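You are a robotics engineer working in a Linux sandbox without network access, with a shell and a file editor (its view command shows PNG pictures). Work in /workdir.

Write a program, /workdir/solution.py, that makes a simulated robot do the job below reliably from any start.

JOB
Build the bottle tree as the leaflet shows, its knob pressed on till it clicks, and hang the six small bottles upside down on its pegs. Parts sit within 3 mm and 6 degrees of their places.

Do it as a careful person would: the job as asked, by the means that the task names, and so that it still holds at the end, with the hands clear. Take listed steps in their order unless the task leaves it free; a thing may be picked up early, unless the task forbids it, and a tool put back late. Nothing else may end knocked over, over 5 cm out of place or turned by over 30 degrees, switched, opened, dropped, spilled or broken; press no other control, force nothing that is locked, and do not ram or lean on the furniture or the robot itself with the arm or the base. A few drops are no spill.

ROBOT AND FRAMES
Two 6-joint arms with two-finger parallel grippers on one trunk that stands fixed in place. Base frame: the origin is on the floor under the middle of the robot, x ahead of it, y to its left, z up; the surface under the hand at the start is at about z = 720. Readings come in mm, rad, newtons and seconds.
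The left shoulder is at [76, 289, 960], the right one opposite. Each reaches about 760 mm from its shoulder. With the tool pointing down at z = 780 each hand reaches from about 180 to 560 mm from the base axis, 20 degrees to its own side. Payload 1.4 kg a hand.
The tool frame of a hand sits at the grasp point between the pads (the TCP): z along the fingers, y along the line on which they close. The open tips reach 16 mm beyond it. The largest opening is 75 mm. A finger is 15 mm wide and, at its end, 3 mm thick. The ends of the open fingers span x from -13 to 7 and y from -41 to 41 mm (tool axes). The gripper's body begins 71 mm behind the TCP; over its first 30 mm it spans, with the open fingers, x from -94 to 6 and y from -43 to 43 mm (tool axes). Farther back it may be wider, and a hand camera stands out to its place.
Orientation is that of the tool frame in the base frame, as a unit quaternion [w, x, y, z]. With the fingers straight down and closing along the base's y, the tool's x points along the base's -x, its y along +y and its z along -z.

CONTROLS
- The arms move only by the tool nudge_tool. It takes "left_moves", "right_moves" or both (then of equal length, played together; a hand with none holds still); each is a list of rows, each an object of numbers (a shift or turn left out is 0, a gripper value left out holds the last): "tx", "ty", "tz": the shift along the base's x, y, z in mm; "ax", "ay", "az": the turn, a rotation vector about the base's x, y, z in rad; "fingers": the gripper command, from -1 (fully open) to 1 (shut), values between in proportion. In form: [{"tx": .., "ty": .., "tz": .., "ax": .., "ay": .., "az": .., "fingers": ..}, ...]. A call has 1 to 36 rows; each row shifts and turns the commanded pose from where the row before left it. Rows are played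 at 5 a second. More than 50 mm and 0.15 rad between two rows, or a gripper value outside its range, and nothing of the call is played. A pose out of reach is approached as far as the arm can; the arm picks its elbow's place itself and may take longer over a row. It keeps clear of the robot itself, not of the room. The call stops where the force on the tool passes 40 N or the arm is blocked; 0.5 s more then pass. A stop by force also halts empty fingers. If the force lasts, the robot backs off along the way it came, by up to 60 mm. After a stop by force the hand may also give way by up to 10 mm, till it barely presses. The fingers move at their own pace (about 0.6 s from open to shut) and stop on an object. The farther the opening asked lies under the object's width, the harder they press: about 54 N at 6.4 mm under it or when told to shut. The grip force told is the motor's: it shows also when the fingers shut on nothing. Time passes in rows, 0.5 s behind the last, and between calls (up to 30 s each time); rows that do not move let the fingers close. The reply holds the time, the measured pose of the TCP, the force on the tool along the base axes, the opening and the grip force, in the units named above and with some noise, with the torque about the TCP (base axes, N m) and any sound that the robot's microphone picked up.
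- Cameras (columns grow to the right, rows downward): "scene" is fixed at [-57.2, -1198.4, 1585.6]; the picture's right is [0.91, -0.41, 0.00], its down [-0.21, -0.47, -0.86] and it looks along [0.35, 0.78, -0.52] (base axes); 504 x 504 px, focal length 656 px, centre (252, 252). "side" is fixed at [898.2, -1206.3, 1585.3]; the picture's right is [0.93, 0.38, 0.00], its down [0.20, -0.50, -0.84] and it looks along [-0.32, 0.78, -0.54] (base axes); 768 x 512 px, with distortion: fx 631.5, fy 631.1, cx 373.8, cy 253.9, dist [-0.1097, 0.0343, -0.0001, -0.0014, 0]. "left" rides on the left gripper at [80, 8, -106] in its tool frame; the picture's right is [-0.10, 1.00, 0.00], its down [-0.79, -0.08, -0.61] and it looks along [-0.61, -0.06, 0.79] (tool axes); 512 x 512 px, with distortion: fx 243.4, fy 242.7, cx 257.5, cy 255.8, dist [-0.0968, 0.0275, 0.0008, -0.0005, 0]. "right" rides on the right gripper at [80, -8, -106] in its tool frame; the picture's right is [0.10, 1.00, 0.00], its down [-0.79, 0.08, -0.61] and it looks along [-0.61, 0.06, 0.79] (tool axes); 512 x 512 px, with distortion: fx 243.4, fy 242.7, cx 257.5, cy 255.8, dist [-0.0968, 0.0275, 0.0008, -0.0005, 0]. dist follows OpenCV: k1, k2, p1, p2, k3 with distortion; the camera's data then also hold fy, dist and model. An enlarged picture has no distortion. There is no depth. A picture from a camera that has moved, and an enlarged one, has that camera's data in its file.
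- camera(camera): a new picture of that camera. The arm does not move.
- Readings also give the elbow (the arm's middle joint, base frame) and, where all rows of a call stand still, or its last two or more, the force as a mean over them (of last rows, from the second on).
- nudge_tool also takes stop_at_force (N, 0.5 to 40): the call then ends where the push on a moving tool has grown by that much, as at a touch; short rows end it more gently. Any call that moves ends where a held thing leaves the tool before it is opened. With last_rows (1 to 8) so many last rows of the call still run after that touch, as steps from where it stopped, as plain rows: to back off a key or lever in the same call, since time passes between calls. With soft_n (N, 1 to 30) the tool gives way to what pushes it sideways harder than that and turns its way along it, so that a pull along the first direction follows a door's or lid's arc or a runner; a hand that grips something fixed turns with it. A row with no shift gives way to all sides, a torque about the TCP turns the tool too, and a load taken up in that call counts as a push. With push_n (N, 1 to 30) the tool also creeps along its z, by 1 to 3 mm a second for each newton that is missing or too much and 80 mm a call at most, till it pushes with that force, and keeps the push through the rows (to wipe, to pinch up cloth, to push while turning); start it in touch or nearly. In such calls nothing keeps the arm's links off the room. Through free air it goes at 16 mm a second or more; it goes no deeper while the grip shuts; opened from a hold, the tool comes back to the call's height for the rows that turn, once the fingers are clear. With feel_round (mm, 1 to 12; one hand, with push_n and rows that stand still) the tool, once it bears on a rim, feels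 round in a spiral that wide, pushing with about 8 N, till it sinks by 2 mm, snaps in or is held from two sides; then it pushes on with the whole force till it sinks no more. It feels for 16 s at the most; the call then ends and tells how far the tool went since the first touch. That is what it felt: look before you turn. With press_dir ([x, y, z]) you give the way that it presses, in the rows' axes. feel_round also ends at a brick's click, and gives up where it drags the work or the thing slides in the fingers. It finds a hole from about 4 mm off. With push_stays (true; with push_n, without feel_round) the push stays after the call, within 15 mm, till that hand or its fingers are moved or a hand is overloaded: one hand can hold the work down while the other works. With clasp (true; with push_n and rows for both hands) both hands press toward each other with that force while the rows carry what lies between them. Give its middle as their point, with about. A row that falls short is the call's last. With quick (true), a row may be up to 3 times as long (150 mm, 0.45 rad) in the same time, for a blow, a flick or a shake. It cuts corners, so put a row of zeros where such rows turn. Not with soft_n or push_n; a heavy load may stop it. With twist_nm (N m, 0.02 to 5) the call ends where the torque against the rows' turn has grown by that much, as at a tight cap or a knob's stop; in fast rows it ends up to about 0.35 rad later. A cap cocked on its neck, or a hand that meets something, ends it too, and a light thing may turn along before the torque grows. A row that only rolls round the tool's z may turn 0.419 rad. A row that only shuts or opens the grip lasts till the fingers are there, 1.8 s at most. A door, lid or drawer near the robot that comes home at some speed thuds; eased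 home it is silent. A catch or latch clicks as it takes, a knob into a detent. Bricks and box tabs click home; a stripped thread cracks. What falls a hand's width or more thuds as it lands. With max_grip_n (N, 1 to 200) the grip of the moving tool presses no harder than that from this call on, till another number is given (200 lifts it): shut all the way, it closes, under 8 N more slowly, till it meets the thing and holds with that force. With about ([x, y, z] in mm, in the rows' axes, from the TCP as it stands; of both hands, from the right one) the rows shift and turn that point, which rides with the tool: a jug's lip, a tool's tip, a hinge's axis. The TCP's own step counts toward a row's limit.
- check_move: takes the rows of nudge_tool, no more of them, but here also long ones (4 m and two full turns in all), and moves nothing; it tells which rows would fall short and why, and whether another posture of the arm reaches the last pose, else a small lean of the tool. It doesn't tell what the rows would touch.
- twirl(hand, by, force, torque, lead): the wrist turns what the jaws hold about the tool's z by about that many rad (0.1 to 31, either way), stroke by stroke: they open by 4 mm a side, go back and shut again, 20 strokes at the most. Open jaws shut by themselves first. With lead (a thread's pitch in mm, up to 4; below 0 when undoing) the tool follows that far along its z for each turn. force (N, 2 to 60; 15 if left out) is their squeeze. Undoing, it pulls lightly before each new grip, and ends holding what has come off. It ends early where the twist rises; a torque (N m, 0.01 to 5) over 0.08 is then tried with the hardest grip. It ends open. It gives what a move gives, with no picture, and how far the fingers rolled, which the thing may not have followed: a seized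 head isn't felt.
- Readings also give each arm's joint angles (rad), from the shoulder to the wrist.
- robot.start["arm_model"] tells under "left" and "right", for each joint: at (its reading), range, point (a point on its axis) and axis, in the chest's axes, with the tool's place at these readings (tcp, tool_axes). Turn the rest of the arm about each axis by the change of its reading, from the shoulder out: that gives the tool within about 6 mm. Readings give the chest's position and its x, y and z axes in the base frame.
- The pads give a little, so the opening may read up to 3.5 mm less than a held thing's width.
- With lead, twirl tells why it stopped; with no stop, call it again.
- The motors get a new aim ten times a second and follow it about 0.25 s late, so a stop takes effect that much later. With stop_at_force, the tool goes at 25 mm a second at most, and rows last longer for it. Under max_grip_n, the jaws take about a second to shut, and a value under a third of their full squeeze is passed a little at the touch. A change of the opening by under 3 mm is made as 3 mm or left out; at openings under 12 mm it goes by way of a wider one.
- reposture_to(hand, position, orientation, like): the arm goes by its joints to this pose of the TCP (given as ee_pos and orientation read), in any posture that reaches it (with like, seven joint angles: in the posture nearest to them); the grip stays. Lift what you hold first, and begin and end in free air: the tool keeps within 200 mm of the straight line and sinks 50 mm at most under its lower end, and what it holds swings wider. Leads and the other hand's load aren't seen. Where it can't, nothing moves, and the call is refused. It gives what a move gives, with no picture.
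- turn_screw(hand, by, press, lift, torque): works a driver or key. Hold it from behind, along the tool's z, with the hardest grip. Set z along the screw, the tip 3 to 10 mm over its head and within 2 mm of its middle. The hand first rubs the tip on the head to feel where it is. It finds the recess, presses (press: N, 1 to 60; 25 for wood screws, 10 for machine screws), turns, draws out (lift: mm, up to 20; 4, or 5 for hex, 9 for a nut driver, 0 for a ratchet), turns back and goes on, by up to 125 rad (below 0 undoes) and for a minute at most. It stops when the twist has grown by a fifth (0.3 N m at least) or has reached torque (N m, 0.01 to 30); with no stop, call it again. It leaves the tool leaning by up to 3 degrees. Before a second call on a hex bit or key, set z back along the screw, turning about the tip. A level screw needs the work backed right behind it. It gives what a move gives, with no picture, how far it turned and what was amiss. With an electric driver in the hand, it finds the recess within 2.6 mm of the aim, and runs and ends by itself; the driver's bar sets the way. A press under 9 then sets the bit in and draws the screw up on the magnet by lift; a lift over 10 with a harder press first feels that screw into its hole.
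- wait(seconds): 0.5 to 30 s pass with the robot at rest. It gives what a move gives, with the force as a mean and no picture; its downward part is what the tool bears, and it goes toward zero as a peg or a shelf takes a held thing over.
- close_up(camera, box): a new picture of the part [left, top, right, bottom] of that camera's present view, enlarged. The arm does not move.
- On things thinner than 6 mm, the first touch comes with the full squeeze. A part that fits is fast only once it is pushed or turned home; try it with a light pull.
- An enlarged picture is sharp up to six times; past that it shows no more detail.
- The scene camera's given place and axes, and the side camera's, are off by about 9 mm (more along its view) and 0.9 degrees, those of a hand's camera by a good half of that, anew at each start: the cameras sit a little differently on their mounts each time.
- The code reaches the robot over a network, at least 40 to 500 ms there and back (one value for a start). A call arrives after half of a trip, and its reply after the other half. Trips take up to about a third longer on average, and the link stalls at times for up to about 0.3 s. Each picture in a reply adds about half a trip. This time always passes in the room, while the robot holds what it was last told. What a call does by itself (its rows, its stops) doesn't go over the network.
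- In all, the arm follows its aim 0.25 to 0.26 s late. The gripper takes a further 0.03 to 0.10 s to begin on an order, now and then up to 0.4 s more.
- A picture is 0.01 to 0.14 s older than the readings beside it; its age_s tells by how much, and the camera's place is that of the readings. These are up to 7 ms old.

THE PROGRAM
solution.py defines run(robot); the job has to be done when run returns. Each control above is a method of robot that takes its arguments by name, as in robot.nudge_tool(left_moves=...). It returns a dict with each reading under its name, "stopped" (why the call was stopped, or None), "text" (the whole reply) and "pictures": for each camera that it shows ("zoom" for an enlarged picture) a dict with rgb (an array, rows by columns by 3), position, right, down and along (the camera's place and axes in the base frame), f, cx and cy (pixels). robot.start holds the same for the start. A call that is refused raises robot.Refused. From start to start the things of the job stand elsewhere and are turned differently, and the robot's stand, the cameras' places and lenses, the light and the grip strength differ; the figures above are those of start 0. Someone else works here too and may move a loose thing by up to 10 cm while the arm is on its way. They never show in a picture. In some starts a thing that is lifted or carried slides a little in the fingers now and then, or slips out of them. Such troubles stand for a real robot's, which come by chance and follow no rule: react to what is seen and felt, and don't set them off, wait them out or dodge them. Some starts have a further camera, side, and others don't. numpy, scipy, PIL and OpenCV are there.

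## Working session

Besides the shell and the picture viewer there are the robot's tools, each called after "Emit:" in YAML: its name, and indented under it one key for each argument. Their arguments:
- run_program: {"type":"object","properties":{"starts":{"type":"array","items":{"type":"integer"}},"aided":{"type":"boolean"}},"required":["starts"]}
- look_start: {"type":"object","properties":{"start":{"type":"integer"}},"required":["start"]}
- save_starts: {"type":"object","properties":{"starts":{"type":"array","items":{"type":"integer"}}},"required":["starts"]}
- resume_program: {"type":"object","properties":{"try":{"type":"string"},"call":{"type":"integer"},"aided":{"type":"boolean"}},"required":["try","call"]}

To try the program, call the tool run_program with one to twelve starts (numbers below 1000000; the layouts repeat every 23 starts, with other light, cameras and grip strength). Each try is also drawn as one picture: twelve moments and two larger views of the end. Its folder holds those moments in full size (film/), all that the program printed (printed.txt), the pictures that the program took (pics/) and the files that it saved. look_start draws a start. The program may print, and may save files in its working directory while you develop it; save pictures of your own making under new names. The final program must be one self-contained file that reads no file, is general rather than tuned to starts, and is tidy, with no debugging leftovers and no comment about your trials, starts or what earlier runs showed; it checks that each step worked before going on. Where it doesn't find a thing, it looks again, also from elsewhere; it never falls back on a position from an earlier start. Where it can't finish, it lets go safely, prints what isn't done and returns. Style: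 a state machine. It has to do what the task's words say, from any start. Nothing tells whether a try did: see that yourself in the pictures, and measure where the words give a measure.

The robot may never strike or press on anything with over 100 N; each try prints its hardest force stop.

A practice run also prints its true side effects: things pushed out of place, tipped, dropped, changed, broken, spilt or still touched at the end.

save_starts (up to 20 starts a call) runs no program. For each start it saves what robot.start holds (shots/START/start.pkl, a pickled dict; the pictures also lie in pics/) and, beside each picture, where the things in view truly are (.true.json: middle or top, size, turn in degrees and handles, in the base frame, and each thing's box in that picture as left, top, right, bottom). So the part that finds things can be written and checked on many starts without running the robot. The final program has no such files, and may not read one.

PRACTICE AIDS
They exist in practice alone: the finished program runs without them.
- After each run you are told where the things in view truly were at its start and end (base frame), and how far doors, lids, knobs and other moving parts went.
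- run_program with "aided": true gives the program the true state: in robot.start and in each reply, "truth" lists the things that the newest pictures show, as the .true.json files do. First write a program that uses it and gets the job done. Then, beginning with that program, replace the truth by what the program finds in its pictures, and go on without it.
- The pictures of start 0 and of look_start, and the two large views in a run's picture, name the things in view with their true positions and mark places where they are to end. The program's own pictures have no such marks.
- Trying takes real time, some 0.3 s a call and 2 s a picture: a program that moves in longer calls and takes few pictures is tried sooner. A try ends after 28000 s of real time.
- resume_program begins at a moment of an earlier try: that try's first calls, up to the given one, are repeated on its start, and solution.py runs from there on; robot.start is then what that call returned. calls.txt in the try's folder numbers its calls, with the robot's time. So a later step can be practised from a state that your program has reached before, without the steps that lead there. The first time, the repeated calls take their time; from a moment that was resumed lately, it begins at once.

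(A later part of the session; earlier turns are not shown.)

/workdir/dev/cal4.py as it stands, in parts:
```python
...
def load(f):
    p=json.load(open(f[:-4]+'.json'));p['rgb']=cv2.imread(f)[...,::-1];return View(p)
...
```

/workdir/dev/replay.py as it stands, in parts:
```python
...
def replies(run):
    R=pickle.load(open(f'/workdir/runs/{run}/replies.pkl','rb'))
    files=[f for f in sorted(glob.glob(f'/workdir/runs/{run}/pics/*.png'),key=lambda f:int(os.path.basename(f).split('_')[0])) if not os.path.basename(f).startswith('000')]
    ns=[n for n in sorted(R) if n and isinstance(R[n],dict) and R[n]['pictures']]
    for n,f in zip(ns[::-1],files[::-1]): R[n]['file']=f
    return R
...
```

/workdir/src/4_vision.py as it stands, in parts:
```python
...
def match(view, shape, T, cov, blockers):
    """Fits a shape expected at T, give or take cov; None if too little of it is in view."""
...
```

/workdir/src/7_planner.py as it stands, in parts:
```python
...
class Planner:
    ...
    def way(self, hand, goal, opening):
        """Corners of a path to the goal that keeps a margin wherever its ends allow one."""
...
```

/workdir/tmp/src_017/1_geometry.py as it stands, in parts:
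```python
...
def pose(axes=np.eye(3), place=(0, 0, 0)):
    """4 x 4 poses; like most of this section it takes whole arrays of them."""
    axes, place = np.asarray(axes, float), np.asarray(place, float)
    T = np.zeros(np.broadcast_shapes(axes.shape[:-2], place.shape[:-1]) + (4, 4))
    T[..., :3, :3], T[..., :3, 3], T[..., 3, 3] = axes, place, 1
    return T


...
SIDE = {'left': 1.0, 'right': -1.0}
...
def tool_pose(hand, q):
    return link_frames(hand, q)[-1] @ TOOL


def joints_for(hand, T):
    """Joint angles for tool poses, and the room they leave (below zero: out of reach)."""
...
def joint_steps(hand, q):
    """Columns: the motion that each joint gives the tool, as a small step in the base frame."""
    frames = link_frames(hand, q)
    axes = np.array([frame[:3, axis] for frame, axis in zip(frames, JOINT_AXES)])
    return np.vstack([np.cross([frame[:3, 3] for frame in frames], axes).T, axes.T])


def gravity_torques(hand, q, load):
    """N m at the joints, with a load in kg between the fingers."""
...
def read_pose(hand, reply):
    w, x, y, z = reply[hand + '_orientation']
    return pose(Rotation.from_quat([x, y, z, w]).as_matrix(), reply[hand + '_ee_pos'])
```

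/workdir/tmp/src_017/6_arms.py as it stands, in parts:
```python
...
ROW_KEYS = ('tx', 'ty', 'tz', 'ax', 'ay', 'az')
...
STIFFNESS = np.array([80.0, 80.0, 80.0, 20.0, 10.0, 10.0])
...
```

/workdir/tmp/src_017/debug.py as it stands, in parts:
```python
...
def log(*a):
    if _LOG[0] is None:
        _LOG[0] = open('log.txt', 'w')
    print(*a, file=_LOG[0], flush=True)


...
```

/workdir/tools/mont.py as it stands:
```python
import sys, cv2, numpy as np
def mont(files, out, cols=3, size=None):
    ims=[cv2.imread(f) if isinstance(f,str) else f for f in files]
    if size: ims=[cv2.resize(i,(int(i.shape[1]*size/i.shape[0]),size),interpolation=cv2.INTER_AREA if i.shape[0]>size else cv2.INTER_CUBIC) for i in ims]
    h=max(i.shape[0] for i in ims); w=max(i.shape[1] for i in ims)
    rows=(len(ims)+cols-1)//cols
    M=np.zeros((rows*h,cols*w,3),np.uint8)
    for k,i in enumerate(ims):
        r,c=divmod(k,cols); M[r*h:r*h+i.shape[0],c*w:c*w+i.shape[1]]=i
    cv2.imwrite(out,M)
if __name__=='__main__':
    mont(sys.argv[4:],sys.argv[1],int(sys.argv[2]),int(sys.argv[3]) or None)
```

View /workdir/runs/018_start3/film.png

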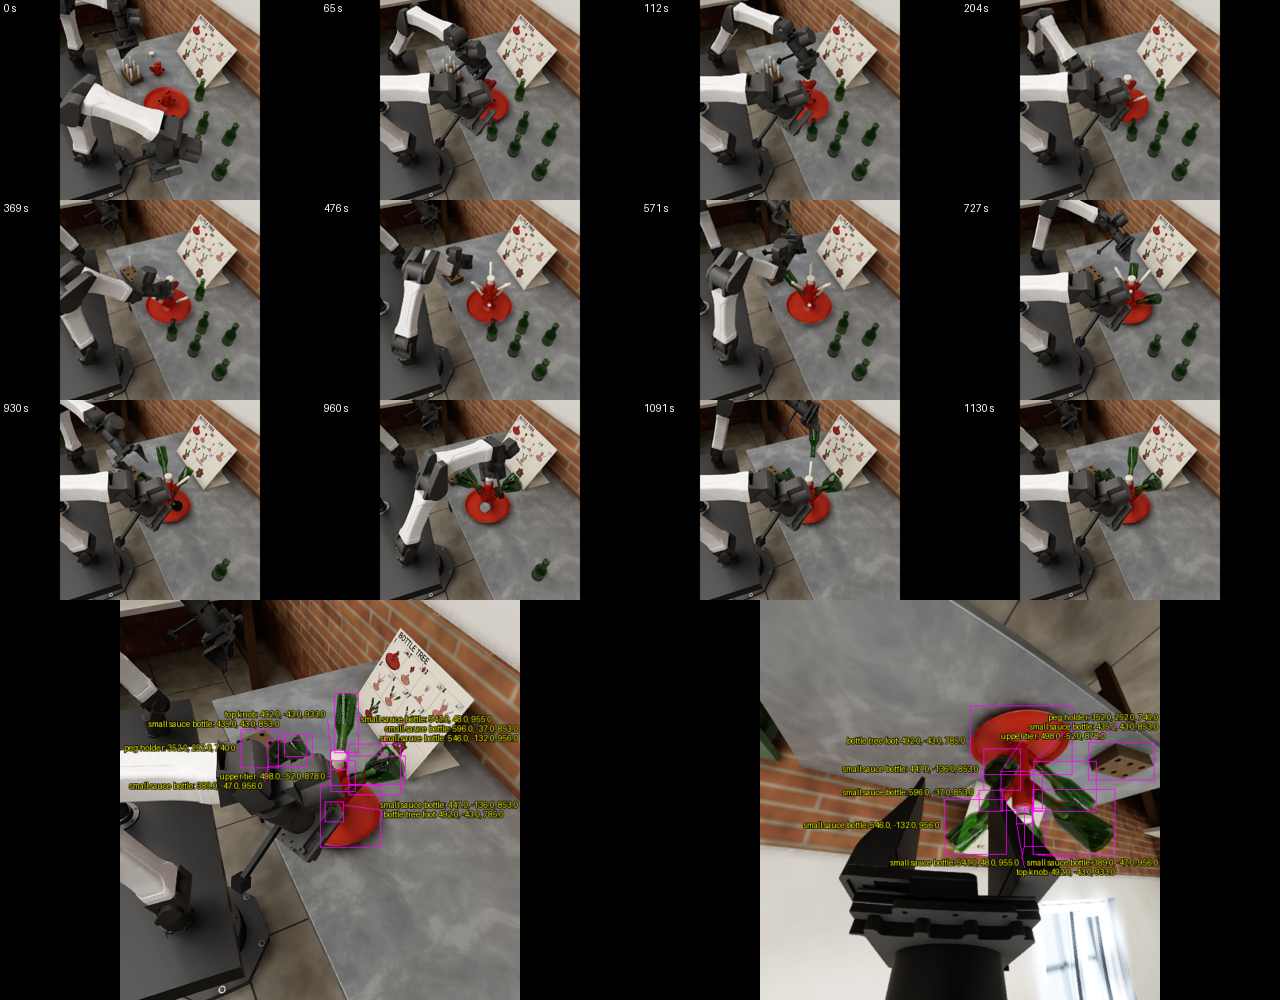

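```bash
cd /workdir && n=$(grep -n "does not go home" runs/018_start6/log.txt | head -1 | cut -d: -f1) && sed -n "$((n-62)),$((n+14))p" runs/018_start6/log.txt | cut -c1-190
```

```text
  #299 t401 nudge l10 p[485.9 100.1 977.3] F[10.  -2.7  1.9] w61.0 g0.1
  #300 look left f243 foot0:q0.91e(4,1,0) tier0:q0.79 bott0:q0.98 bott1:q1.00 bott2:q0.89 bott5:q0.81 knob0:q0.99 peg1:q0.82 peg2:q0.96 peg3:q0.99 peg5:q1.00
  #301 t404 nudge l8 p[502.6  57.5 920.2] F[ 0.9 -0.2  2.1] w61.0 g0.0
  #302 look left f443 foot0:q0.92s10e(4,1,0) tier0:q0.81
  #303 t405 nudge l2 p[500.   56.8 921.1] F[ 7.9 -3.2  1.6] w61.0 g0.0
  trim [-0.9  3.2 -0.8 -0.7 -0.2  0.1] -> [-1.  -0.1 -0.8  0.3 -0.3 -0.2]
  #304 t407 nudge l1 p[499.6  56.6 921.2] F[ 9.  -3.7  1.3] w47.0 g57.3
  #305 t411 nudge l17 p[495.   50.7 921.7] F[-5.8  5.9 -0.4] w47.0 g56.8
  #306 t412 nudge l2 p[495.1  50.6 921.9] F[0.1 0.3 0.4] w47.0 g57.2
  #307 t413 nudge l2 p[495.1  50.6 921.9] F[-0.5  1.5 -0.4] w47.0 g56.9
  #308 t414 nudge l1 p[495.2  50.7 922. ] F[ 0.3  0.1 -0.1] w61.0 g0.1
  #309 t416 nudge l7 p[456.   49.4 978.8] F[ 0.8  0.1 -2.8] w61.0 g0.0
  #310 look left f243 foot0:q0.88e(4,0,-1) hold0:q1.00 tier0:q0.77s9 bott0:q0.86 bott1:q0.94 bott2:q0.87 knob0:q0.80 peg1:q0.91 peg2:q0.82 peg3:q1.00 peg5:q0.83d2
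== choose @310 t416 cpu36 
  #311 look scene f458 foot0:q0.96e(4,0,-0) hold0:q0.95 tier0:q0.75 bott0:q0.96 bott1:q1.00 bott5:q0.86 knob0:q0.55 peg0:q0.95 peg2:q0.92 peg3:q0.98 peg4:q1.00 peg5:q0.53
== fetch @311 t416 cpu36 left peg4
  #312 t421 nudge l14 p[401.1 361.5 861.7] F[0.  0.4 3.3] w39.2 g0.2
  #313 look left f243 foot0:q0.89e(4,0,-0) hold0:q0.99s9 tier0:q0.69 bott0:q0.98 peg0:q0.90 peg4:q0.82
  #314 t424 nudge l7 p[454.3 364.9 816.5] F[-5.1 -0.3  1.8] w39.2 g0.0
  #315 look left f445 hold0:q1.00 peg4:q0.97
  #316 t425 nudge l2 p[451.6 362.7 814.6] F[0.2 0.2 0.5] w39.2 g0.1
  trim [-3.5  1.5  1.1  0.1 -0.8 -0.2] -> [ 0.4  0.1  0.4  0.5  0.3 -0.4]
  #317 t426 nudge l1 p[450.9 362.  814.2] F[ 1.7  1.6 -0.2] w13.8 g57.0
  #318 t428 nudge l7 p[452.  362.7 870.5] F[-0.6  0.  -5.1] w13.8 g59.5
== choose @318 t428 cpu36 
== approach @318 t428 cpu36 left peg4
  #319 t431 nudge l10 p[553.6 157.8 989.9] F[-7.8  1.4 -3.7] w13.8 g56.9
  #320 look left f243 foot0:q0.97s10e(4,0,-0) tier0:q0.94 bott0:q0.98 bott1:q0.91 knob0:q0.79 peg0:q0.83 peg4:q0.90d4e(10,1,3) peg5:q0.94
  miss [-1.9 -2.  60.1 -1.4 -0.  -0.8] sd [0.5 0.9 0.4]
  #321 t434 nudge l6 p[546.3 149.2 969.7] F[1.  0.5 1. ] w13.8 g57.2
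  settled peg4 [ 2.   3.3  1.1  0.5 -0.7  0.3]
  #325 look right f1364 foot0:q0.93e(4,0,-0) tier0:q0.85 knob0:q0.33 peg0:q0.93 peg1:q1.00s30 peg2:q0.92 peg3:q0.87 peg4:q0.21e(4,2,2)
  #325 look scene f2745 foot0:q0.81e(4,0,-0) tier0:q0.75 peg3:q1.00
  #325 look side f3788 foot0:q0.97e(4,0,-0) tier0:q0.89 knob0:q0.87 peg0:q0.99 peg2:q0.92s9 peg3:q1.00 peg5:q0.64 peg4:q0.91d2e(4,1,1)
  #325 look left f608 foot0:q0.86e(4,0,-0) tier0:q0.93 knob0:q0.62 peg0:q0.98 peg4:q0.81e(4,2,-0)
== enter @325 t434 cpu37 
  #326 t437 nudge l2 p[547.5 143.5 970.4] F[ 8.2 -0.7  1.6] w13.8 g56.2
  #327 t438 nudge l2 p[546.7 142.9 970. ] F[ 0.4  0.1 -1.1] w13.8 g56.6
  #328 t439 nudge l2 p[546.5 142.7 969.8] F[-3.1  0.2 -2.1] w13.8 g57.0
  #329 t440 nudge l2 p[546.5 143.5 969.7] F[ 0.8 -0.4 -1. ] w13.8 g56.8
  trim [ 3.9  0.8  5.   0.6 -1.   0.9] -> [-0.1  0.3  1.  -0.1 -1.7  0.9]
  #330 look left f598 foot0:q0.87e(4,0,-0) tier0:q0.93 knob0:q0.59 peg0:q1.00 peg4:q0.82e(4,2,0)
  miss [-0.3  1.1 34.2  0.  -1.6  0.8] sd [0.2 0.4 0.4]
  #331 t442 nudge l5 p[542.3 139.5 960.7] F[8.2 0.1 1.2] w13.8 g56.7
  miss [ 0.7  0.4 23.6 -0.1 -0.1  0.3] sd [0.6 0.6 0.7]
  #332 look left f582 foot0:q0.94e(4,-0,-0) tier0:q0.91 knob0:q0.70 peg0:q0.97 peg4:q0.85e(5,1,-0)
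  miss [ 1.1  0.7 24.1 -0.   0.1  0.2] sd [0.4 0.7 0.5]
== feed @332 t442 cpu38 
== press @332 t442 cpu38 
  press F5.0 rows 20 twist 27
  #333 t448 nudge l26 p[543.  136.  955.4] F[-7.7  2.5  0.9] w13.8 g57.0
  #334 t450 nudge l2 p[542.9 136.2 956.6] F[-1.3  0.2  0. ] w13.8 g57.9
  miss [-0.4 -0.4 19.   0.3 -0.  -0.5] sd [0.5 0.8 0.6]
  #335 look left f574 foot0:q0.95e(3,0,-0) tier0:q0.88 knob0:q0.76 peg0:q0.97 peg4:q0.82s10e(4,0,0)
  miss [ 0.2  0.3 19.8 -0.1  0.8  0.6] sd [0.3 0.9 0.6]
  press F5.0 rows 20 twist 27
  #336 t456 nudge l26 p[542.8 131.5 951.9] F[-7.2  4.1  2.2] w13.8 g57.0
  #337 t457 nudge l2 p[542.9 132.1 952.9] F[-0.5  0.1 -0.9] w13.8 g57.5
  miss [-0.7 -0.6 14.6  0.  -0.2 -0.7] sd [0.5 0.9 0.7]
  settled peg4 [ -4.9 -11.9   1.4  -3.    1.6  -0.3]
  #338 look left f565 foot0:q0.93e(4,-0,-0) tier0:q0.85 knob0:q0.60 peg0:q0.97 peg4:q0.94e(14,0,-2)
  miss [ -4.5 -11.1  15.9  -2.7   1.4  -0.8] sd [0.6 1.6 1.6]
  !! SETBACK the peg does not go home
== recover @338 t457 cpu38 
  #339 t460 nudge l6 p[548.8 161.  979.3] F[-9.2 -0.1 -5.4] w13.8 g56.8
== choose @339 t460 cpu38 
== approach @339 t460 cpu38 left peg4
  #340 t461 nudge l4 p[545.8 159.5 980.8] F[-10.5   1.9  -5.7] w13.8 g57.7
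  #341 look left f243 foot0:q0.74e(4,-0,-0) tier0:q0.09 bott0:q0.82 bott1:q0.72 knob0:q0.08 peg0:q0.63 peg4:q0.90e(14,-1,-1) peg5:q0.15
  confirm tier0 False
  !! SETBACK the upper tier is not where it was
== recover @345 t461 cpu39 
  miss [ 7.8 -2.3 52.2  0.  -1.1  0.4] sd [0.6 0.8 0.7]
== choose @345 t461 cpu39 
== survey @345 t461 cpu39 
  confirm foot0 True
  confirm tier0 False
```

```bash
cd /workdir && for s in 3 6; do ls -l --time-style=+%T runs/018_start$s/pics | awk 'NR%25==2{print $6,$7}' | tr '\n' ' '; echo; ls runs/018_start$s/pics/*.png | wc -l;  ls -l --time-style=+%T runs/018_start$s/snap | awk 'NR%12==2{print $6,$7}' | tr '\n' ' '; echo; done; grep -c "nudge" runs/018_start3/log.txt; du -sh runs/018_start3; df -h /workdir | tail -1
```

```text
00:00:00 000_left.json 00:00:00 017_scene.png 00:00:00 062_zoom.json 00:00:00 080_side.png 00:00:00 103_zoom.json 00:00:00 133_scene.png 00:00:00 181_zoom.json 00:00:00 212_zoom.png 00:00:00 248_zoom.json 00:00:00 279_zoom.png 00:00:00 311_scene.json 00:00:00 343_zoom.png 00:00:00 375_zoom.json 00:00:00 406_right.png 00:00:00 451_zoom.json 00:00:00 490_zoom.png 00:00:00 529_zoom.json 00:00:00 566_zoom.png 00:00:00 601_zoom.json 00:00:00 644_zoom.png 00:00:00 683_right.json 00:00:00 716_zoom.png 00:00:00 746_left.json 00:00:00 772_zoom.png 00:00:00 801_zoom.json 00:00:00 833_right.png 00:00:00 870_zoom.json 00:00:00 896_zoom.png 
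347
20:51:11 000.pkl 20:54:03 064.pkl 20:56:08 116.pkl 20:59:41 190.pkl 21:01:55 237.pkl 21:07:45 309.pkl 21:11:27 366.pkl 21:16:45 445.pkl 21:21:34 521.pkl 21:28:34 595.pkl 21:38:11 694.pkl 21:45:08 784.pkl 21:52:08 861.pkl 
00:00:00 000_left.json 00:00:00 017_scene.png 00:00:00 063_zoom.json 00:00:00 096_zoom.png 00:00:00 125_zoom.json 00:00:00 156_zoom.png 00:00:00 199_scene.json 00:00:00 231_zoom.png 00:00:00 250_zoom.json 00:00:00 285_scene.png 00:00:00 317_zoom.json 00:00:00 344_left.png 00:00:00 376_left.json 00:00:00 390_scene.png 00:00:00 406_right.json 00:00:00 426_scene.png 00:00:00 443_side.json 00:00:00 459_side.png 00:00:00 478_left.json 00:00:00 494_scene.png 00:00:00 511_right.json 00:00:00 529_side.png 00:00:00 546_scene.json 00:00:00 562_left.png 
294
20:51:11 000.pkl 20:54:13 061.pkl 20:56:48 113.pkl 21:00:07 172.pkl 21:03:03 232.pkl 21:09:45 310.pkl 21:17:25 421.pkl 
521
676M	runs/018_start3
/dev/vda        252G  6.1G   76G   8% /
```

```bash
cd /workdir && n=$(grep -n "fetch.*bott" runs/018_start3/log.txt | head -1 | cut -d: -f1) && sed -n "$((n)),$((n+135))p" runs/018_start3/log.txt | sed -E 's/ (peg|knob|hold)[0-9]:q[0-9.sd]+//g' | cut -c1-170
```

```text
== fetch @367 t450 cpu44 right bott0
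  #368 t454 nudge l12 p[ 292.5  335.2 1018.3] F[ 3.6 -0.3  2.6] w38.8 g0.1
  #369 t460 nudge r21 p[641.6 -79.9 909.4] F[ 0.4 -0.2  2.8] w51.6 g0.1
  #370 look right f243 foot0:q0.98s19e(-8,-18,-0) bott0:q0.77s23
  #371 t463 nudge r7 p[680.9 -33.4 873.7] F[-10.2  -3.9   0.5] w51.6 g0.0
  #373 t464 nudge r2 p[681.8 -35.1 874.8] F[-5.9 -1.9 -0.6] w51.6 g0.0
  #374 t465 nudge r2 p[683.3 -34.4 876.7] F[ 0.2 -0.3  0.3] w51.6 g0.1
  trim [ 1.9  2.4  1.3 -0.2  0.3  0.2] -> [ 0.3  0.2  1.4  0.5  0.1 -0.1]
  #375 t466 nudge r1 p[685.  -34.1 878.9] F[-2.9 -1.3  0. ] w25.2 g57.4
  #376 t468 nudge r7 p[682.8 -35.7 924.1] F[-0.7 -0.3 -5. ] w25.2 g57.9
== choose @376 t468 cpu45 
== hand_over @376 t468 cpu45 
  #377 t476 nudge r29 p[395.3 222.7 939.1] F[1.5 0.7 1.6] w25.2 g58.0
  #378 t482 nudge l25 p[348.5 369.3 908.2] F[0.1 0.8 2. ] w74.8 g0.1
  #379 look left f243 foot0:q0.78e(-8,-18,-0) bott0:q0.78d9e(9,-14,0)
  #380 t484 nudge l8 p[389.8 309.2 892.3] F[ 1.4  4.5 -3.5] w74.8 g0.1
  trim [ 1.4 -1.  -0.9  0.4  0.6 -0.6] -> [ 1.4 -1.  -0.9  0.4  0.6 -0.6]
  #382 t486 nudge l1 p[389.7 309.4 893. ] F[-0.1 -1.2 -0.5] w52.4 g57.4
  #383 t487 nudge r2 p[398.2 223.  945.2] F[-0.3 -0.3 -0.8] w24.8 g58.2
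  #384 t488 nudge r1 p[398.4 222.7 945.2] F[ 0.5 -0.1 -1. ] w52.0 g0.0
  #385 t490 nudge r7 p[356.4 176.  970.7] F[ 5.4  5.7 -3. ] w52.0 g0.0
== choose @385 t490 cpu47 
== approach @385 t490 cpu47 left bott0
  #386 t495 nudge r21 p[ 324.9 -321.9 1029.5] F[5.1 1.1 2.3] w52.0 g0.0
  #387 t500 nudge l22 p[368.1 112.4 968.3] F[-5.2  1.2 -3.2] w52.4 g57.7
  #388 look left f243 foot0:q0.79s19e(-8,-18,-0) tier0:q0.79 bott0:q0.89d5e(-3,-11,-3) bott1:q0.94
  miss [-18.5   6.2 112.7   1.9   3.8  -0.6] sd [0.7 0.5 0.4]
  #389 t502 nudge l6 p[380.3 102.4 960.5] F[0.1 1.5 1.6] w52.4 g57.6
  #393 look right f1345 foot0:q0.97e(-8,-18,-0) tier0:q0.89 bott0:q0.77e(-1,-13,2)
  #393 look scene f2961 bott0:q0.75e(-1,-12,2)
  #393 look side f3750 foot0:q0.69s12e(-8,-18,0) tier0:q0.90s28
  #393 look left f943 foot0:q0.95e(-8,-18,-0) tier0:q0.92 bott0:q0.94e(-1,-12,2)
== enter @393 t502 cpu49 
  #394 t505 nudge l2 p[381.5 101.8 960.7] F[0.4 1.2 1.5] w52.4 g58.2
  trim [-5.3  2.9  4.9  0.6  0.6  0.8] -> [-0.5 -0.2  5.7 -0.5 -0.6  4.7]
  #395 look left f908 foot0:q0.95e(-8,-18,0) tier0:q0.91 bott0:q0.94e(-1,-13,-0)
  miss [-0.3 -0.9 97.7 -0.6 -0.5  4.7] sd [0.4 0.3 0.2]
  #396 t507 nudge l6 p[388.   94.  949.4] F[ 0.6 -0.2  1.6] w52.4 g57.7
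  miss [-0.5  1.  83.   0.4  0.   0.1] sd [0.8 0.7 0.4]
  #397 look left f870 foot0:q0.95e(-8,-19,-0) tier0:q0.90 bott0:q0.93e(-1,-13,3)
  miss [-3.6  2.3 81.   0.7  0.7  0.1] sd [0.8 0.4 0.5]
  #398 t509 nudge l6 p[377.6 105.3 954.3] F[ 3.5 -4.4 -1.6] w52.4 g58.0
  miss [-11.9   7.2  95.6   1.3   1.7   0.2] sd [1.  0.7 0.6]
  #399 look left f940 foot0:q0.92e(-7,-18,-0) tier0:q0.87 bott0:q0.90e(-0,-12,1)
  miss [-12.5   6.4  95.1   1.2   1.9  -0.1] sd [0.8 0.3 0.5]
  #400 t510 nudge l2 p[380.5 101.7 958.8] F[-3.4  1.6 -1.8] w52.4 g58.0
  #401 t511 nudge l2 p[382.4 102.4 960.2] F[ 0.5  0.7 -1.1] w52.4 g57.7
  #402 t512 nudge l2 p[381.5 102.3 959.4] F[-0.3  1.7 -1.7] w52.4 g57.8
  #403 t513 nudge l2 p[381.7 103.3 958.7] F[ 1.3  0.9 -1.2] w52.4 g58.0
  #404 t514 nudge l2 p[381.4 104.1 957.9] F[ 0.3 -1.2 -1.1] w52.4 g57.8
  #405 t515 nudge l2 p[381.1 105.2 956.8] F[ 0.2  0.4 -1.5] w52.4 g57.8
  trim [-12.5   6.4   2.6   1.2   1.9  -0.1] -> [-3.8  1.1  3.9 -1.1 -0.   7.3]
  #406 look left f918 foot0:q0.94e(-7,-18,-0) tier0:q0.91 bott0:q0.94e(-1,-12,-1)
  miss [-4.   0.9 95.9 -1.   0.   7.2] sd [0.6 0.3 0.4]
  #407 t517 nudge l2 p[382.6 104.7 958.6] F[-3.7  3.6 -3.5] w52.4 g57.9
  #408 t518 nudge l2 p[381.4 105.3 957.7] F[-1.2  1.1 -1.6] w52.4 g57.8
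  #409 t519 nudge l2 p[380.9 105.6 956.6] F[ 1.3 -0.2 -2.9] w52.4 g58.1
  #410 t520 nudge l2 p[377.5 100.6 956.3] F[ 1.7 -0.1 -2.4] w52.4 g57.7
  #411 t521 nudge l2 p[378.7 103.  955.7] F[ 0.3  1.1 -1.9] w52.4 g57.8
  #412 t522 nudge l2 p[378.9 103.4 955.6] F[ 1.6 -0.5 -2.6] w52.4 g57.9
  trim [-4.   0.9  3.4 -1.   0.   7.2] -> [-1.7  1.   3.2 -1.1 -2.  14.2]
  #413 look left f894 foot0:q0.90e(-7,-18,-0) tier0:q0.88 bott0:q0.88e(0,-12,-0)
  miss [-1.4  1.  95.4 -1.  -2.  14.1] sd [0.5 0.3 0.4]
  #414 t524 nudge l10 p[388.1  96.6 946.4] F[-0.4 -0.5  0.2] w52.4 g57.6
  miss [-1.5  2.8 81.8  0.5 -0.1  0.4] sd [1.1 1.  0.6]
  #415 look left f856 foot0:q0.96e(-7,-18,-0) tier0:q0.90 bott0:q0.92e(-1,-13,-0)
  miss [-2.7  2.6 81.4  0.6  0.3  0.2] sd [0.8 0.4 0.5]
== feed @415 t524 cpu50 
  #416 t526 nudge l4 p[388.6  91.8 944. ] F[-3.7  3.  -1. ] w52.4 g57.6
  miss [-3.4  1.8 77.5  0.5  0.4  0.3] sd [0.9 0.5 0.5]
  #417 t528 nudge l5 p[391.5  86.5 937.1] F[1.1 0.  1.7] w52.4 g57.2
  miss [-3.5 -0.4 68.5  0.   0.4  0.2] sd [1.  0.6 0.6]
  #418 t530 nudge l5 p[400.4  79.1 922.2] F[-3.7  3.1 -0.9] w52.4 g57.9
  miss [-2.4  1.4 49.6  0.2  0.3  0.6] sd [1.2 0.9 0.6]
  #419 t531 nudge l5 p[412.3  65.1 899.3] F[-4.8  5.  -0.6] w52.4 g57.2
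  miss [-1.7  1.2 20.2  0.1  0.2  0.7] sd [1.3 1.1 0.7]
  #420 t533 nudge l5 p[420.2  55.5 883.5] F[-4.5  4.4  0.8] w52.4 g58.3
== press @420 t533 cpu50 
  miss [-1.4  1.2  0.   0.2  0.1  0.1] sd [1.4 1.2 0.7]
  press F3.0 rows 10 twist 0
  #421 t536 nudge l11 p[420.   55.4 883. ] F[-6.6  4.7  4.3] w52.4 g57.7
  #422 t536 nudge l2 p[420.3  55.9 883.3] F[0.1 1.2 0.2] w52.4 g57.3
  miss [-1.5  1.6 -0.2  0.3  0.1 -0.2] sd [1.4 1.2 0.7]
  #423 look left f632 foot0:q0.99e(-8,-19,-0) tier0:q0.89 bott0:q0.87e(-4,-15,0)
  miss [-2.2  1.   0.3  0.5  0.2  0.2] sd [0.9 0.5 0.4]
== release @423 t536 cpu50 
  #424 t538 nudge l2 p[420.2  56.  883.1] F[-0.9  0.3  1.4] w52.4 g57.5
  #425 t539 nudge l1 p[420.3  55.7 883. ] F[ 0.1  0.  -1.4] w75.2 g0.0
  #426 t541 nudge l7 p[364.9  76.1 918.2] F[ 5.  -2.2 -1.3] w75.2 g0.1
== check @426 t541 cpu50 
  #427 look left f243 foot0:q0.86e(-8,-18,-0) tier0:q0.76 bott0:q0.77d6 bott1:q0.95 bott2:q0.95
  #428 look right f1190 foot0:q0.97e(-8,-18,-0) tier0:q0.89 bott0:q0.72s32d3
  #429 look left f503 foot0:q0.80e(-8,-18,-0) tier0:q0.80 bott0:q0.78s9
  miss [ 1.1 -0.   0.6 -4.1 -3.2  0.1] sd [0.4 0.3 0.3]
== choose @429 t541 cpu51 
  #430 look scene f494 foot0:q0.95e(-8,-18,-0) tier0:q0.83 bott0:q0.56 bott1:q0.90 bott2:q0.90 bott3:q0.78 bott4:q0.95 bott5:q0.97
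== fetch @430 t541 cpu52 left bott3
  #431 t547 nudge l18 p[ 421.8 -182.8  882.4] F[-5.6  5.3 -0.2] w52.0 g0.0
  #432 look left f243 foot0:q1.00e(-8,-18,-0) bott1:q0.92 bott2:q0.86 bott3:q0.82
  #433 t549 nudge l7 p[ 448.1 -236.4  849.5] F[-7.   9.6  1.6] w52.0 g0.0
  #434 look left f982 bott3:q0.93
  trim [ 0.8 -0.2 -2.1 -0.2  0.1 -0.2] -> [ 0.8 -0.2 -2.1 -0.2  0.1 -0.2]
  #435 t551 nudge l1 p[ 448.3 -236.5  849.9] F[-7.1  9.7 -0.1] w24.8 g57.9
  #436 t553 nudge l8 p[ 446.6 -231.8  896.4] F[-0.6  0.2 -6. ] w24.8 g58.0
== choose @436 t553 cpu52 
== hand_over @436 t553 cpu52 
  #437 t560 nudge l28 p[ 462.2  206.9 1112.5] F[0.1 1.3 0.4] w24.8 g57.9
  #438 t565 nudge r20 p[ 372.1   53.5 1130.9] F[-3.  -4.2  0.3] w75.2 g0.1
  #439 look right f243 bott3:q0.95s18d3e(3,-16,3)
  #440 t567 nudge r8 p[ 420.8  104.4 1145.2] F[-4.5 -5.2 -0.2] w75.2 g0.1
  trim [-0.7 -0.2 -0.3 -0.   0.2  0.1] -> [-0.7 -0.2 -0.3 -0.   0.2  0.1]
  #442 t569 nudge r1 p[ 421.3  104.8 1144.9] F[-4.7 -6.   0.7] w52.0 g57.8
  #443 t570 nudge l2 p[ 463.5  206.9 1113. ] F[-0.5  0.3 -2.1] w24.8 g58.4
  #444 t571 nudge l1 p[ 463.4  207.  1112.6] F[ 0.3 -0.5 -2.6] w52.0 g0.7
  #445 t573 nudge l7 p[ 418.6  250.3 1151.9] F[ 1.4 -1.7 -2.6] w52.0 g0.1
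== choose @445 t573 cpu54 
== approach @445 t573 cpu54 right bott3
  #446 t577 nudge l17 p[ 291.   334.2 1019.7] F[3.2 1.7 3.2] w52.0 g0.0
  #447 t581 nudge r17 p[ 429.1 -235.9 1007.2] F[4.1 0.6 0. ] w52.0 g58.6
  #448 look right f243 foot0:q0.89e(-8,-19,-0) tier0:q0.88 bott1:q0.99 bott2:q1.00 bott3:q0.74d2e(-16,-17,1) bott4:q0.99 bott5:q0.91
  miss [ -1.3  -0.7 122.9  -0.5   0.2   0.4] sd [0.5 0.7 0.4]
  #449 t584 nudge r7 p[ 433.7 -222.4  986.5] F[-1.7 -1.2  1.4] w52.0 g58.3
  #453 look left f1298 foot0:q0.92e(-8,-19,-0) tier0:q0.93 bott0:q0.54 bott3:q0.78s9e(-14,-16,1)
  #453 look scene f2961 foot0:q0.48s19e(-8,-19,-0)
  #453 look side f3788 foot0:q0.95e(-8,-19,-0) tier0:q0.94 bott0:q0.85 bott3:q0.82e(-14,-16,1)
  #453 look right f898 foot0:q0.94s15e(-8,-19,-0) tier0:q0.90s8 bott3:q0.94e(-14,-17,1)
== enter @453 t584 cpu56 
  #454 t587 nudge r2 p[ 431.6 -213.   984.4] F[-3.6 -1.3 -0.3] w52.0 g57.8
  #455 t588 nudge r2 p[ 431.6 -216.   984.4] F[-0.1  0.6  0.4] w52.0 g58.0
  #456 t589 nudge r2 p[ 431.6 -218.2  984.3] F[-0.4  1.4 -0.1] w52.0 g57.7
  #457 t590 nudge r2 p[ 431.2 -219.   983. ] F[-1.2 -0.5 -0.1] w52.0 g57.9
  #458 t591 nudge r2 p[ 430.3 -220.7  982.1] F[-1.3  0.   1. ] w52.0 g57.9
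  #459 t592 nudge r2 p[ 430.7 -221.3  981.9] F[-0.7 -0.7  1. ] w52.0 g57.8
  trim [ 2.1  3.6  6.2  0.4 -0.3 -0.2] -> [  3.1   0.5   2.2   0.3   1.1 -10.9]
  #460 look right f872 foot0:q0.92e(-8,-19,-0) tier0:q0.96 bott3:q0.89e(-14,-17,1)
  miss [  2.4  -0.5  94.3   0.1   1.2 -11. ] sd [0.3 0.4 0.3]
```

```bash
cd /workdir && cat dev/t_sync.py; cat dev/load.py; for s in 9 3 1; do echo "--- $s"; grep -n "SETBACK\|settled" runs/018_start$s/log.txt | cut -c1-120 | head -60; done
```

```text
from replay import *
np.set_printoptions(precision=2,suppress=True,linewidth=200)
for run in sys.argv[1:]:
    R=pickle.load(open(f'/workdir/runs/{run}/replies.pkl','rb'))
    aim={h:read_pose(h,R[0]) for h in SIDE};was={h:0 for h in SIDE}
    for n in sorted(R):
        r=R[n]
        if not n or isinstance(r,tuple) or 'left_ee_pos' not in r: continue
        name,kw=r['call']
        for h in SIDE:
            if name=='reposture_to' and kw['hand']==h:
                w,x,y,z=kw['orientation'];aim[h]=pose(Rotation.from_quat([x,y,z,w]).as_matrix(),kw['position'])
            q0=joints_for(h,aim[h])[0];qs=[]
            for row in kw.get(h+'_moves',()):
                s=np.array([row.get(k,0) for k in ROW_KEYS]);aim[h]=pose(Rotation.from_rotvec(s[3:]).as_matrix()@aim[h][:3,:3],aim[h][:3,3]+s[:3]);qs.append(joints_for(h,aim[h])[0])
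            d=joints_for(h,aim[h])[0]-joints_for(h,read_pose(h,r))[0]
            if np.abs(d).max()>0.11 and was[h]<=0.11:
                print(run,n,h,name,d,r['stopped'],[l[:200] for l in r['text'].split('\n') if not l.startswith(('t:','left','right','chest','truth'))]);print('  from',q0,'to',qs[-1:] ,'absmax',np.abs(qs).max(0) if qs else '')
            was[h]=np.abs(d).max()
# exec all src files in the importing script's namespace, keeping file names for tracebacks
import glob,sys,pickle,time,json
sys.path[:0]=['/workdir/tools']
from mont import mont
for _f in sorted(glob.glob('/workdir/src/[0-9]_*.py')): exec(compile(open(_f).read(),_f,'exec'))
np.set_printoptions(precision=2,suppress=True,linewidth=170)
--- 9
251:  !! SETBACK the left arm did not get where it was sent
325:  settled peg2 [-2.1 20.7  2.8  6.   0.5  0.3]
651:  settled bott1 [ 7.6 -1.6  5.1 -0.5 -2.4  0.3]
679:  settled bott1 [-5.7  1.2 -6.2  0.1  0.7  0.2]
686:  settled bott1 [ 4.  -1.5  2.8 -0.5 -0.7 -0.2]
888:  settled bott4 [ 1.8  9.3  6.2  2.3 -0.5 -0.5]
918:  !! SETBACK the bottle does not go home
925:  settled bott4 [-1.8 -4.6 -3.9 -0.9  0.8 -0.1]
1040:  settled bott5 [ 5.4  5.7  2.9  1.7 -1.7 -0.3]
1071:  settled bott5 [-1.2 -1.2 -0.6  0.8 -0.8  0.4]
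1084:  settled bott0 [ 0.8 -0.7 -5.2  0.8  0.1  0.2]
1089:  !! SETBACK a part is no longer on the tree
1112:  settled bott2 [ 0.  -0.8 -0.2 -1.7 -0.1  0.6]
1114:  !! SETBACK a part is no longer on the tree
1138:  !! SETBACK a part is no longer on the tree
1162:  !! SETBACK a part is no longer on the tree
--- 3
90:  !! SETBACK the knob is not where it was
1015:  settled bott4 [13.2  3.4  6.8  0.7 -2.9 -0.5]
1036:  settled bott4 [-3.6 -0.3 -4.3  0.2  0.1  0.1]
1183:  settled bott5 [-3.9 -4.7  2.5 -0.7  1.1  0.2]
1192:  !! SETBACK the bottle does not go home
1202:  settled bott5 [ 4.9  8.1  2.5 -0.3 -0.2  0.1]
1260:  !! SETBACK the bottle does not go home
1322:  settled tier0 [-0.  -0.1  0.3 -0.5  1.4  0.2]
1327:  settled bott1 [-1.5  0.4 -5.9  1.  -0.8  0.4]
1331:  settled bott5 [ 0.8  0.8  0.4 -0.8  0.1  0.3]
--- 1
25:  !! SETBACK the upper tier has moved
222:  !! SETBACK the peg has moved
439:  settled peg5 [-1.6 -0.4  0.6 -0.7  0.8 -0.1]
631:  settled bott0 [ -0.4 -10.8   6.7  -2.9   0.3  -0.3]
650:  settled bott0 [ 0.4  0.9 -0.2 -0.  -0.3 -0.2]
949:  settled bott4 [ 0.8 -1.1  0.5 -0.9 -0.4 -0. ]
1014:  settled bott2 [ 0.1 -1.2 -4.9  0.8 -0.2 -0.7]
1075:  settled bott5 [ 2.2 -8.3  4.3 -1.9 -0.2 -0.4]
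1080:  settled bott5 [  3.7 -11.6   7.   -2.6  -1.    0.1]
1131:  !! SETBACK the bottle does not go home
1136:  settled foot0 [ 1.2  5.  -0.1 -0.  -0.   0.2]
1139:  settled bott4 [-0.3 -0.9 -3.9  0.6 -0.9  1.2]
1141:  settled peg5 [-0.8 -1.1 -0.9  3.9  0.8  1.5]
1222:  !! SETBACK the bottle does not go onto its seat
1224:  !! SETBACK the left hand cannot reach there
1317:  settled bott3 [-0.9  0.9 -6.9 -1.6 -0.1 -0.4]
1320:  settled bott4 [-1.3  0.6  3.   0.5 -2.7  1.1]
1323:  settled bott2 [ 0.8 -1.2  0.6 -0.1 -0.1  0.4]
1325:  !! SETBACK a part is no longer on the tree
```

```bash
cd /workdir/dev && export OMP_NUM_THREADS=1 OPENBLAS_NUM_THREADS=1 && cat > sysid.py <<'EOF'
from replay import *
import re
def data(run):
    R=pickle.load(open(f'/workdir/runs/{run}/replies.pkl','rb'))
    states={};st=None
    for l in open(f'/workdir/runs/{run}/log.txt'):
        if l.startswith('== '): st=l.split()[1]
        m=re.match(r'  #(\d+) t',l)
        if m: states[int(m[1])]=st
    aim={h:read_pose(h,R[0]) for h in SIDE};last=R[0];out=[]
    for n in sorted(R):
        r=R[n]
        if not n or isinstance(r,tuple) or 'left_ee_pos' not in r: continue
        name,kw=r['call']
        for h in SIDE:
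            if name=='reposture_to' and kw['hand']==h:
                w,x,y,z=kw['orientation'];aim[h]=pose(Rotation.from_quat([x,y,z,w]).as_matrix(),kw['position'])
            qs=[joints_for(h,aim[h])[0]]
            for row in kw.get(h+'_moves',()):
                s=np.array([row.get(k,0) for k in ROW_KEYS]);aim[h]=pose(Rotation.from_rotvec(s[3:]).as_matrix()@aim[h][:3,:3],aim[h][:3,3]+s[:3]);qs.append(joints_for(h,aim[h])[0])
            if len(qs)>1:
                out.append(dict(n=n,h=h,st=states.get(n),aims=np.array(qs),q0=joints_for(h,read_pose(h,last))[0],q=joints_for(h,read_pose(h,r))[0],w=r[h+'_gripper_width'],g=r[h+'_grip_force'],F=np.r_[r[h+'_wrist_force'],r[h+'_wrist_torque']]))
        last=r
    return out
if __name__=='__main__':
  np.set_printoptions(precision=2,suppress=True,linewidth=200)
  for run in sys.argv[1:]:
    D=data(run)
    for h in SIDE:
        M=[d for d in D if d['h']==h and len(d['aims'])>9 and d['st'] not in('press','turn','enter','feed')]
        lag=np.array([d['aims'][-1]-d['q'] for d in M]);dq=np.array([d['aims'][-1]-d['aims'][-4] for d in M]);way=np.sign(dq)
        tau=np.array([gravity_torques(h,d['q'],0) for d in M]);unit_=np.array([gravity_torques(h,d['q'],1) for d in M])-tau
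        bott=np.array([d['g']>30 and (abs(d['w']-25)<2 or abs(d['w']-52)<2) for d in M])
        print(run,h,len(M),bott.sum())
        for j in range(6):
            ok=np.abs(dq[:,j])>0.015
            K=STIFFNESS[j]
            A=np.c_[np.ones(len(M))/1000,way[:,j]/1000,-tau[:,j]/K,way[:,j]*np.abs(tau[:,j]+.15*bott*unit_[:,j])/K,-unit_[:,j]*bott/K][ok]
            c=np.linalg.solve(A.T@A+1e-12*np.eye(5),A.T@lag[ok,j]);res=lag[ok,j]-A@c
            print('  j',j+1,ok.sum(),'const,band,grav,fric,mass',c,'res %.1f'%(1000*res.std()))
EOF
python sysid.py 018_start3 018_start1 018_start9
```

```text
018_start3 left 37 7
  j 1 29 const,band,grav,fric,mass [0.38 4.34 0.   0.   0.  ] res 6.5
  j 2 35 const,band,grav,fric,mass [ 7.83 12.49  0.1   0.09  0.14] res 9.9
  j 3 35 const,band,grav,fric,mass [-13.86  15.18  -0.09   0.06   0.22] res 8.8
  j 4 36 const,band,grav,fric,mass [-2.01 25.78  0.01  0.11  0.37] res 11.9
  j 5 29 const,band,grav,fric,mass [-0.64 16.21  0.11  0.06  0.25] res 5.8
  j 6 35 const,band,grav,fric,mass [-1.13 20.66 -0.13 -0.53  0.28] res 8.5
018_start3 right 28 6
  j 1 22 const,band,grav,fric,mass [-1.81  5.98  0.    0.    0.  ] res 5.6
  j 2 24 const,band,grav,fric,mass [ 6.34 13.57  0.13  0.16  0.18] res 4.7
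  j 3 27 const,band,grav,fric,mass [-55.06  46.61  -0.68  -0.35   0.04] res 6.2
  j 4 26 const,band,grav,fric,mass [ 5.   21.61  0.18  0.09  0.35] res 8.8
  j 5 22 const,band,grav,fric,mass [-3.66 17.57  0.42  0.18  0.16] res 3.3
  j 6 22 const,band,grav,fric,mass [-6.33 22.61  1.26 -1.82  1.03] res 6.2
018_start1 left 33 6
  j 1 28 const,band,grav,fric,mass [-2.19  6.39  0.    0.    0.  ] res 6.3
  j 2 32 const,band,grav,fric,mass [1.99 8.97 0.07 0.17 0.2 ] res 6.2
  j 3 32 const,band,grav,fric,mass [ 52.35 -43.19   0.8    0.8   -0.17] res 14.1
  j 4 33 const,band,grav,fric,mass [-5.5  29.63 -0.02  0.11  0.27] res 7.2
  j 5 31 const,band,grav,fric,mass [ 2.38 17.14  0.04  0.08  0.25] res 5.3
  j 6 31 const,band,grav,fric,mass [-1.57 16.17  0.67  0.32  0.13] res 5.1
018_start1 right 24 6
  j 1 20 const,band,grav,fric,mass [4.7 3.9 0.  0.  0. ] res 3.9
  j 2 23 const,band,grav,fric,mass [ 25.76 -14.96   0.69   0.81   0.17] res 4.5
  j 3 24 const,band,grav,fric,mass [ -9.34 -26.15  -0.12   0.61   0.51] res 8.0
  j 4 24 const,band,grav,fric,mass [-0.28  2.09  0.1   0.42  0.26] res 11.1
  j 5 18 const,band,grav,fric,mass [-6.72 15.53  0.19  0.06  0.29] res 4.6
  j 6 21 const,band,grav,fric,mass [  2.48  10.46  50.45  51.47 -22.79] res 6.0
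018_start9 left 41 6
  j 1 33 const,band,grav,fric,mass [12.08 20.57  0.    0.    0.  ] res 83.2
  j 2 40 const,band,grav,fric,mass [12.18 23.2   0.17  0.09  0.09] res 24.0
  j 3 38 const,band,grav,fric,mass [ 54.25 -57.98   0.76   1.14   0.46] res 20.8
  j 4 38 const,band,grav,fric,mass [-40.21  60.6   -0.59  -0.58   0.63] res 49.7
  j 5 30 const,band,grav,fric,mass [23.64 15.68  2.39 -1.8  -1.19] res 60.9
  j 6 35 const,band,grav,fric,mass [-45.33  -7.85 -16.42   0.8    2.35] res 178.1
018_start9 right 19 6
  j 1 16 const,band,grav,fric,mass [0.02 6.53 0.   0.   0.  ] res 2.9
  j 2 19 const,band,grav,fric,mass [-0.75  9.25 -0.02  0.15  0.18] res 3.5
  j 3 17 const,band,grav,fric,mass [ 23.01 -11.54   0.47   0.41   0.23] res 6.3
  j 4 16 const,band,grav,fric,mass [ 3.62 34.87  0.13  0.01  0.34] res 8.1
  j 5 17 const,band,grav,fric,mass [-1.59 21.17  0.06 -0.    0.24] res 4.2
  j 6 18 const,band,grav,fric,mass [ 0.55 22.03 -0.14 -0.1   0.55] res 7.4
```

```bash
cd /workdir/dev && export OMP_NUM_THREADS=1 OPENBLAS_NUM_THREADS=1 && sed -n 246,258p ../runs/018_start9/log.txt | cut -c1-250; cat > tmp_a.py <<'EOF'
from sysid import *
np.set_printoptions(precision=2,suppress=True,linewidth=200)
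D=data('018_start9')
for d in D:
    if np.abs(d['aims'][-1]-d['q']).max()>0.2:
        print(d['n'],d['h'],d['st']);print(d['aims']);print(d['q0'],d['q']);break
for run in ('018_start3','018_start1','018_start9'):
  D=[d for d in data(run) if np.abs(d['aims'][-1]-d['q']).max()<0.15]
  for h in SIDE:
    M=[d for d in D if d['h']==h]
    lag=np.array([d['aims'][-1]-d['q'] for d in M]);tau=np.array([gravity_torques(h,d['q'],0) for d in M])
    t=np.array([np.r_[d['F'][:3],np.cross(tool_pose(h,d['q'])[:3,3],d['F'][:3])+1000*d['F'][3:]]@joint_steps(h,d['q'])/1000 for d in M])
    out=[]
    for j in range(6):
        A=np.c_[-lag[:,j],tau[:,j],np.ones(len(M))];c=np.linalg.lstsq(A,t[:,j],rcond=None)[0];out.append('K%.1f g%.2f c%.2f r%.2f'%(*c,(t[:,j]-A@c).std()))
    print(run,h,' | '.join(out))
EOF
python tmp_a.py
```

```text
  miss [ 0.1  0.  -0.1  0.2 -1.1  0. ] sd [0.1 0.1 0.2]
== choose @148 t229 cpu21 
  #149 look scene f625 foot0:q0.97e(1,-7,-0) hold0:q1.00 tier0:q0.87 bott0:q0.94 bott1:q0.74 bott2:q0.96 bott3:q0.95 bott4:q0.94 bott5:q0.96 knob0:q0.86 peg0:q0.96 peg2:q0.88 peg4:q0.70
== fetch @149 t229 cpu21 left peg3
  #150 t236 nudge l34 p[247.5 256.9 904.3] F[-1.2  3.3 -2.3] w39.0 g0.0
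  !! SETBACK the left arm did not get where it was sent
== recover @150 t236 cpu21 
  #151 t237 repos l0 p[247.8 256.1 904.4] F[2.3 0.6 1.2] w39.0 g0.1
== choose @151 t237 cpu21 
  #152 look scene f625 foot0:q0.97e(1,-7,-0) hold0:q0.98 tier0:q0.88 bott0:q0.96 bott1:q0.77 bott2:q0.94 bott3:q0.93 bott4:q0.94 bott5:q0.96 knob0:q0.87 peg0:q0.97 peg2:q0.75 peg4:q0.63
== fetch @152 t237 cpu22 left peg3
  #153 t243 nudge l18 p[281.3 375.  865.6] F[-0.2 -2.2  3.9] w39.0 g0.0
  #154 look left f243 hold0:q0.99s9 peg2:q0.62 peg3:q0.96 peg4:q0.72 peg5:q0.79
150 left fetch
[[-0.61 -0.51  1.05  0.44 -0.12  1.52]
 [-0.61 -0.48  1.06  0.44 -0.09  1.5 ]
 [-0.6  -0.47  1.05  0.45 -0.07  1.45]
 [-0.6  -0.47  1.04  0.48 -0.04  1.36]
 [-0.59 -0.46  1.02  0.5  -0.01  1.25]
 [-0.59 -0.45  1.01  0.53  0.02  1.14]
 [-0.58 -0.45  1.    0.56  0.05  1.03]
 [-0.58 -0.44  0.99  0.59  0.08  0.92]
 [-0.57 -0.43  0.97  0.62  0.12  0.81]
 [-0.56 -0.43  0.96  0.65  0.15  0.7 ]
 [-0.56 -0.42  0.95  0.68  0.18  0.59]
 [-0.55 -0.41  0.94  0.7   0.21  0.47]
 [-0.55 -0.41  0.92  0.73  0.25  0.36]
 [-0.54 -0.4   0.91  0.76  0.28  0.25]
 [-0.53 -0.39  0.9   0.79  0.31  0.13]
 [-0.53 -0.39  0.88  0.82  0.35  0.02]
 [-0.52 -0.38  0.87  0.85  0.38 -0.1 ]
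 [-0.52 -0.37  0.86  0.88  0.42 -0.22]
 [-0.51 -0.37  0.84  0.91  0.45 -0.33]
 [-0.5  -0.36  0.83  0.95  0.48 -0.45]
 [-0.5  -0.35  0.82  0.98  0.52 -0.57]
 [-0.49 -0.35  0.8   1.01  0.55 -0.69]
 [-0.48 -0.34  0.79  1.04  0.59 -0.81]
 [-0.48 -0.33  0.78  1.07  0.63 -0.94]
 [-0.47 -0.32  0.76  1.1   0.66 -1.06]
 [-0.47 -0.32  0.75  1.13  0.7  -1.18]
 [-0.46 -0.31  0.73  1.17  0.73 -1.31]
 [-0.45 -0.3   0.72  1.2   0.77 -1.43]
 [-0.45 -0.3   0.71  1.23  0.81 -1.56]
 [-0.39 -0.28  0.78  1.09  0.81 -1.48]
 [-0.3  -0.27  0.84  0.93  0.74 -1.37]
 [-0.22 -0.26  0.91  0.78  0.73 -1.25]
 [-0.13 -0.24  0.97  0.62  0.72 -1.14]
 [-0.07 -0.23  1.02  0.49  0.71 -1.05]
 [-0.03 -0.23  1.04  0.43  0.7  -1.  ]]
[-0.61 -0.49  1.07  0.42 -0.1   1.51] [-0.53 -0.4   0.9   0.78  0.33  0.09]
018_start3 left K46.6 g0.00 c0.04 r0.55 | K10.6 g0.01 c0.10 r1.08 | K70.6 g-0.09 c0.22 r0.94 | K-5.1 g0.18 c-0.17 r1.09 | K2.6 g0.26 c0.00 r0.25 | K3.7 g0.14 c0.01 r0.11
018_start3 right K32.6 g0.00 c-0.06 r0.43 | K18.0 g0.07 c-0.53 r0.82 | K65.0 g0.13 c-0.64 r0.79 | K-2.9 g-0.12 c0.34 r0.90 | K1.8 g0.10 c-0.01 r0.23 | K5.0 g-0.34 c-0.01 r0.12
018_start1 left K58.4 g0.00 c-0.03 r0.73 | K17.4 g-0.03 c0.30 r1.09 | K68.1 g-0.10 c0.36 r0.86 | K-3.2 g-0.02 c-0.02 r1.03 | K0.6 g0.47 c0.01 r0.37 | K4.0 g-0.07 c0.01 r0.10
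018_start1 right K26.6 g0.00 c0.07 r0.44 | K15.0 g0.05 c-0.27 r0.88 | K61.0 g-0.01 c-0.18 r0.99 | K-0.4 g-0.17 c0.44 r1.09 | K0.9 g0.09 c-0.00 r0.22 | K6.5 g0.23 c0.04 r0.15
018_start9 left K48.7 g0.00 c-0.10 r0.45 | K18.2 g0.01 c-0.14 r1.01 | K67.3 g-0.19 c0.91 r0.79 | K-7.9 g0.52 c-0.52 r0.88 | K-0.8 g0.41 c0.01 r0.26 | K4.0 g0.03 c0.00 r0.10
018_start9 right K47.1 g0.00 c-0.19 r0.56 | K12.9 g0.08 c-0.51 r0.87 | K65.7 g-0.05 c-0.21 r0.76 | K-8.0 g0.19 c-0.12 r0.95 | K2.9 g0.32 c-0.04 r0.31 | K3.4 g0.15 c-0.00 r0.12
```

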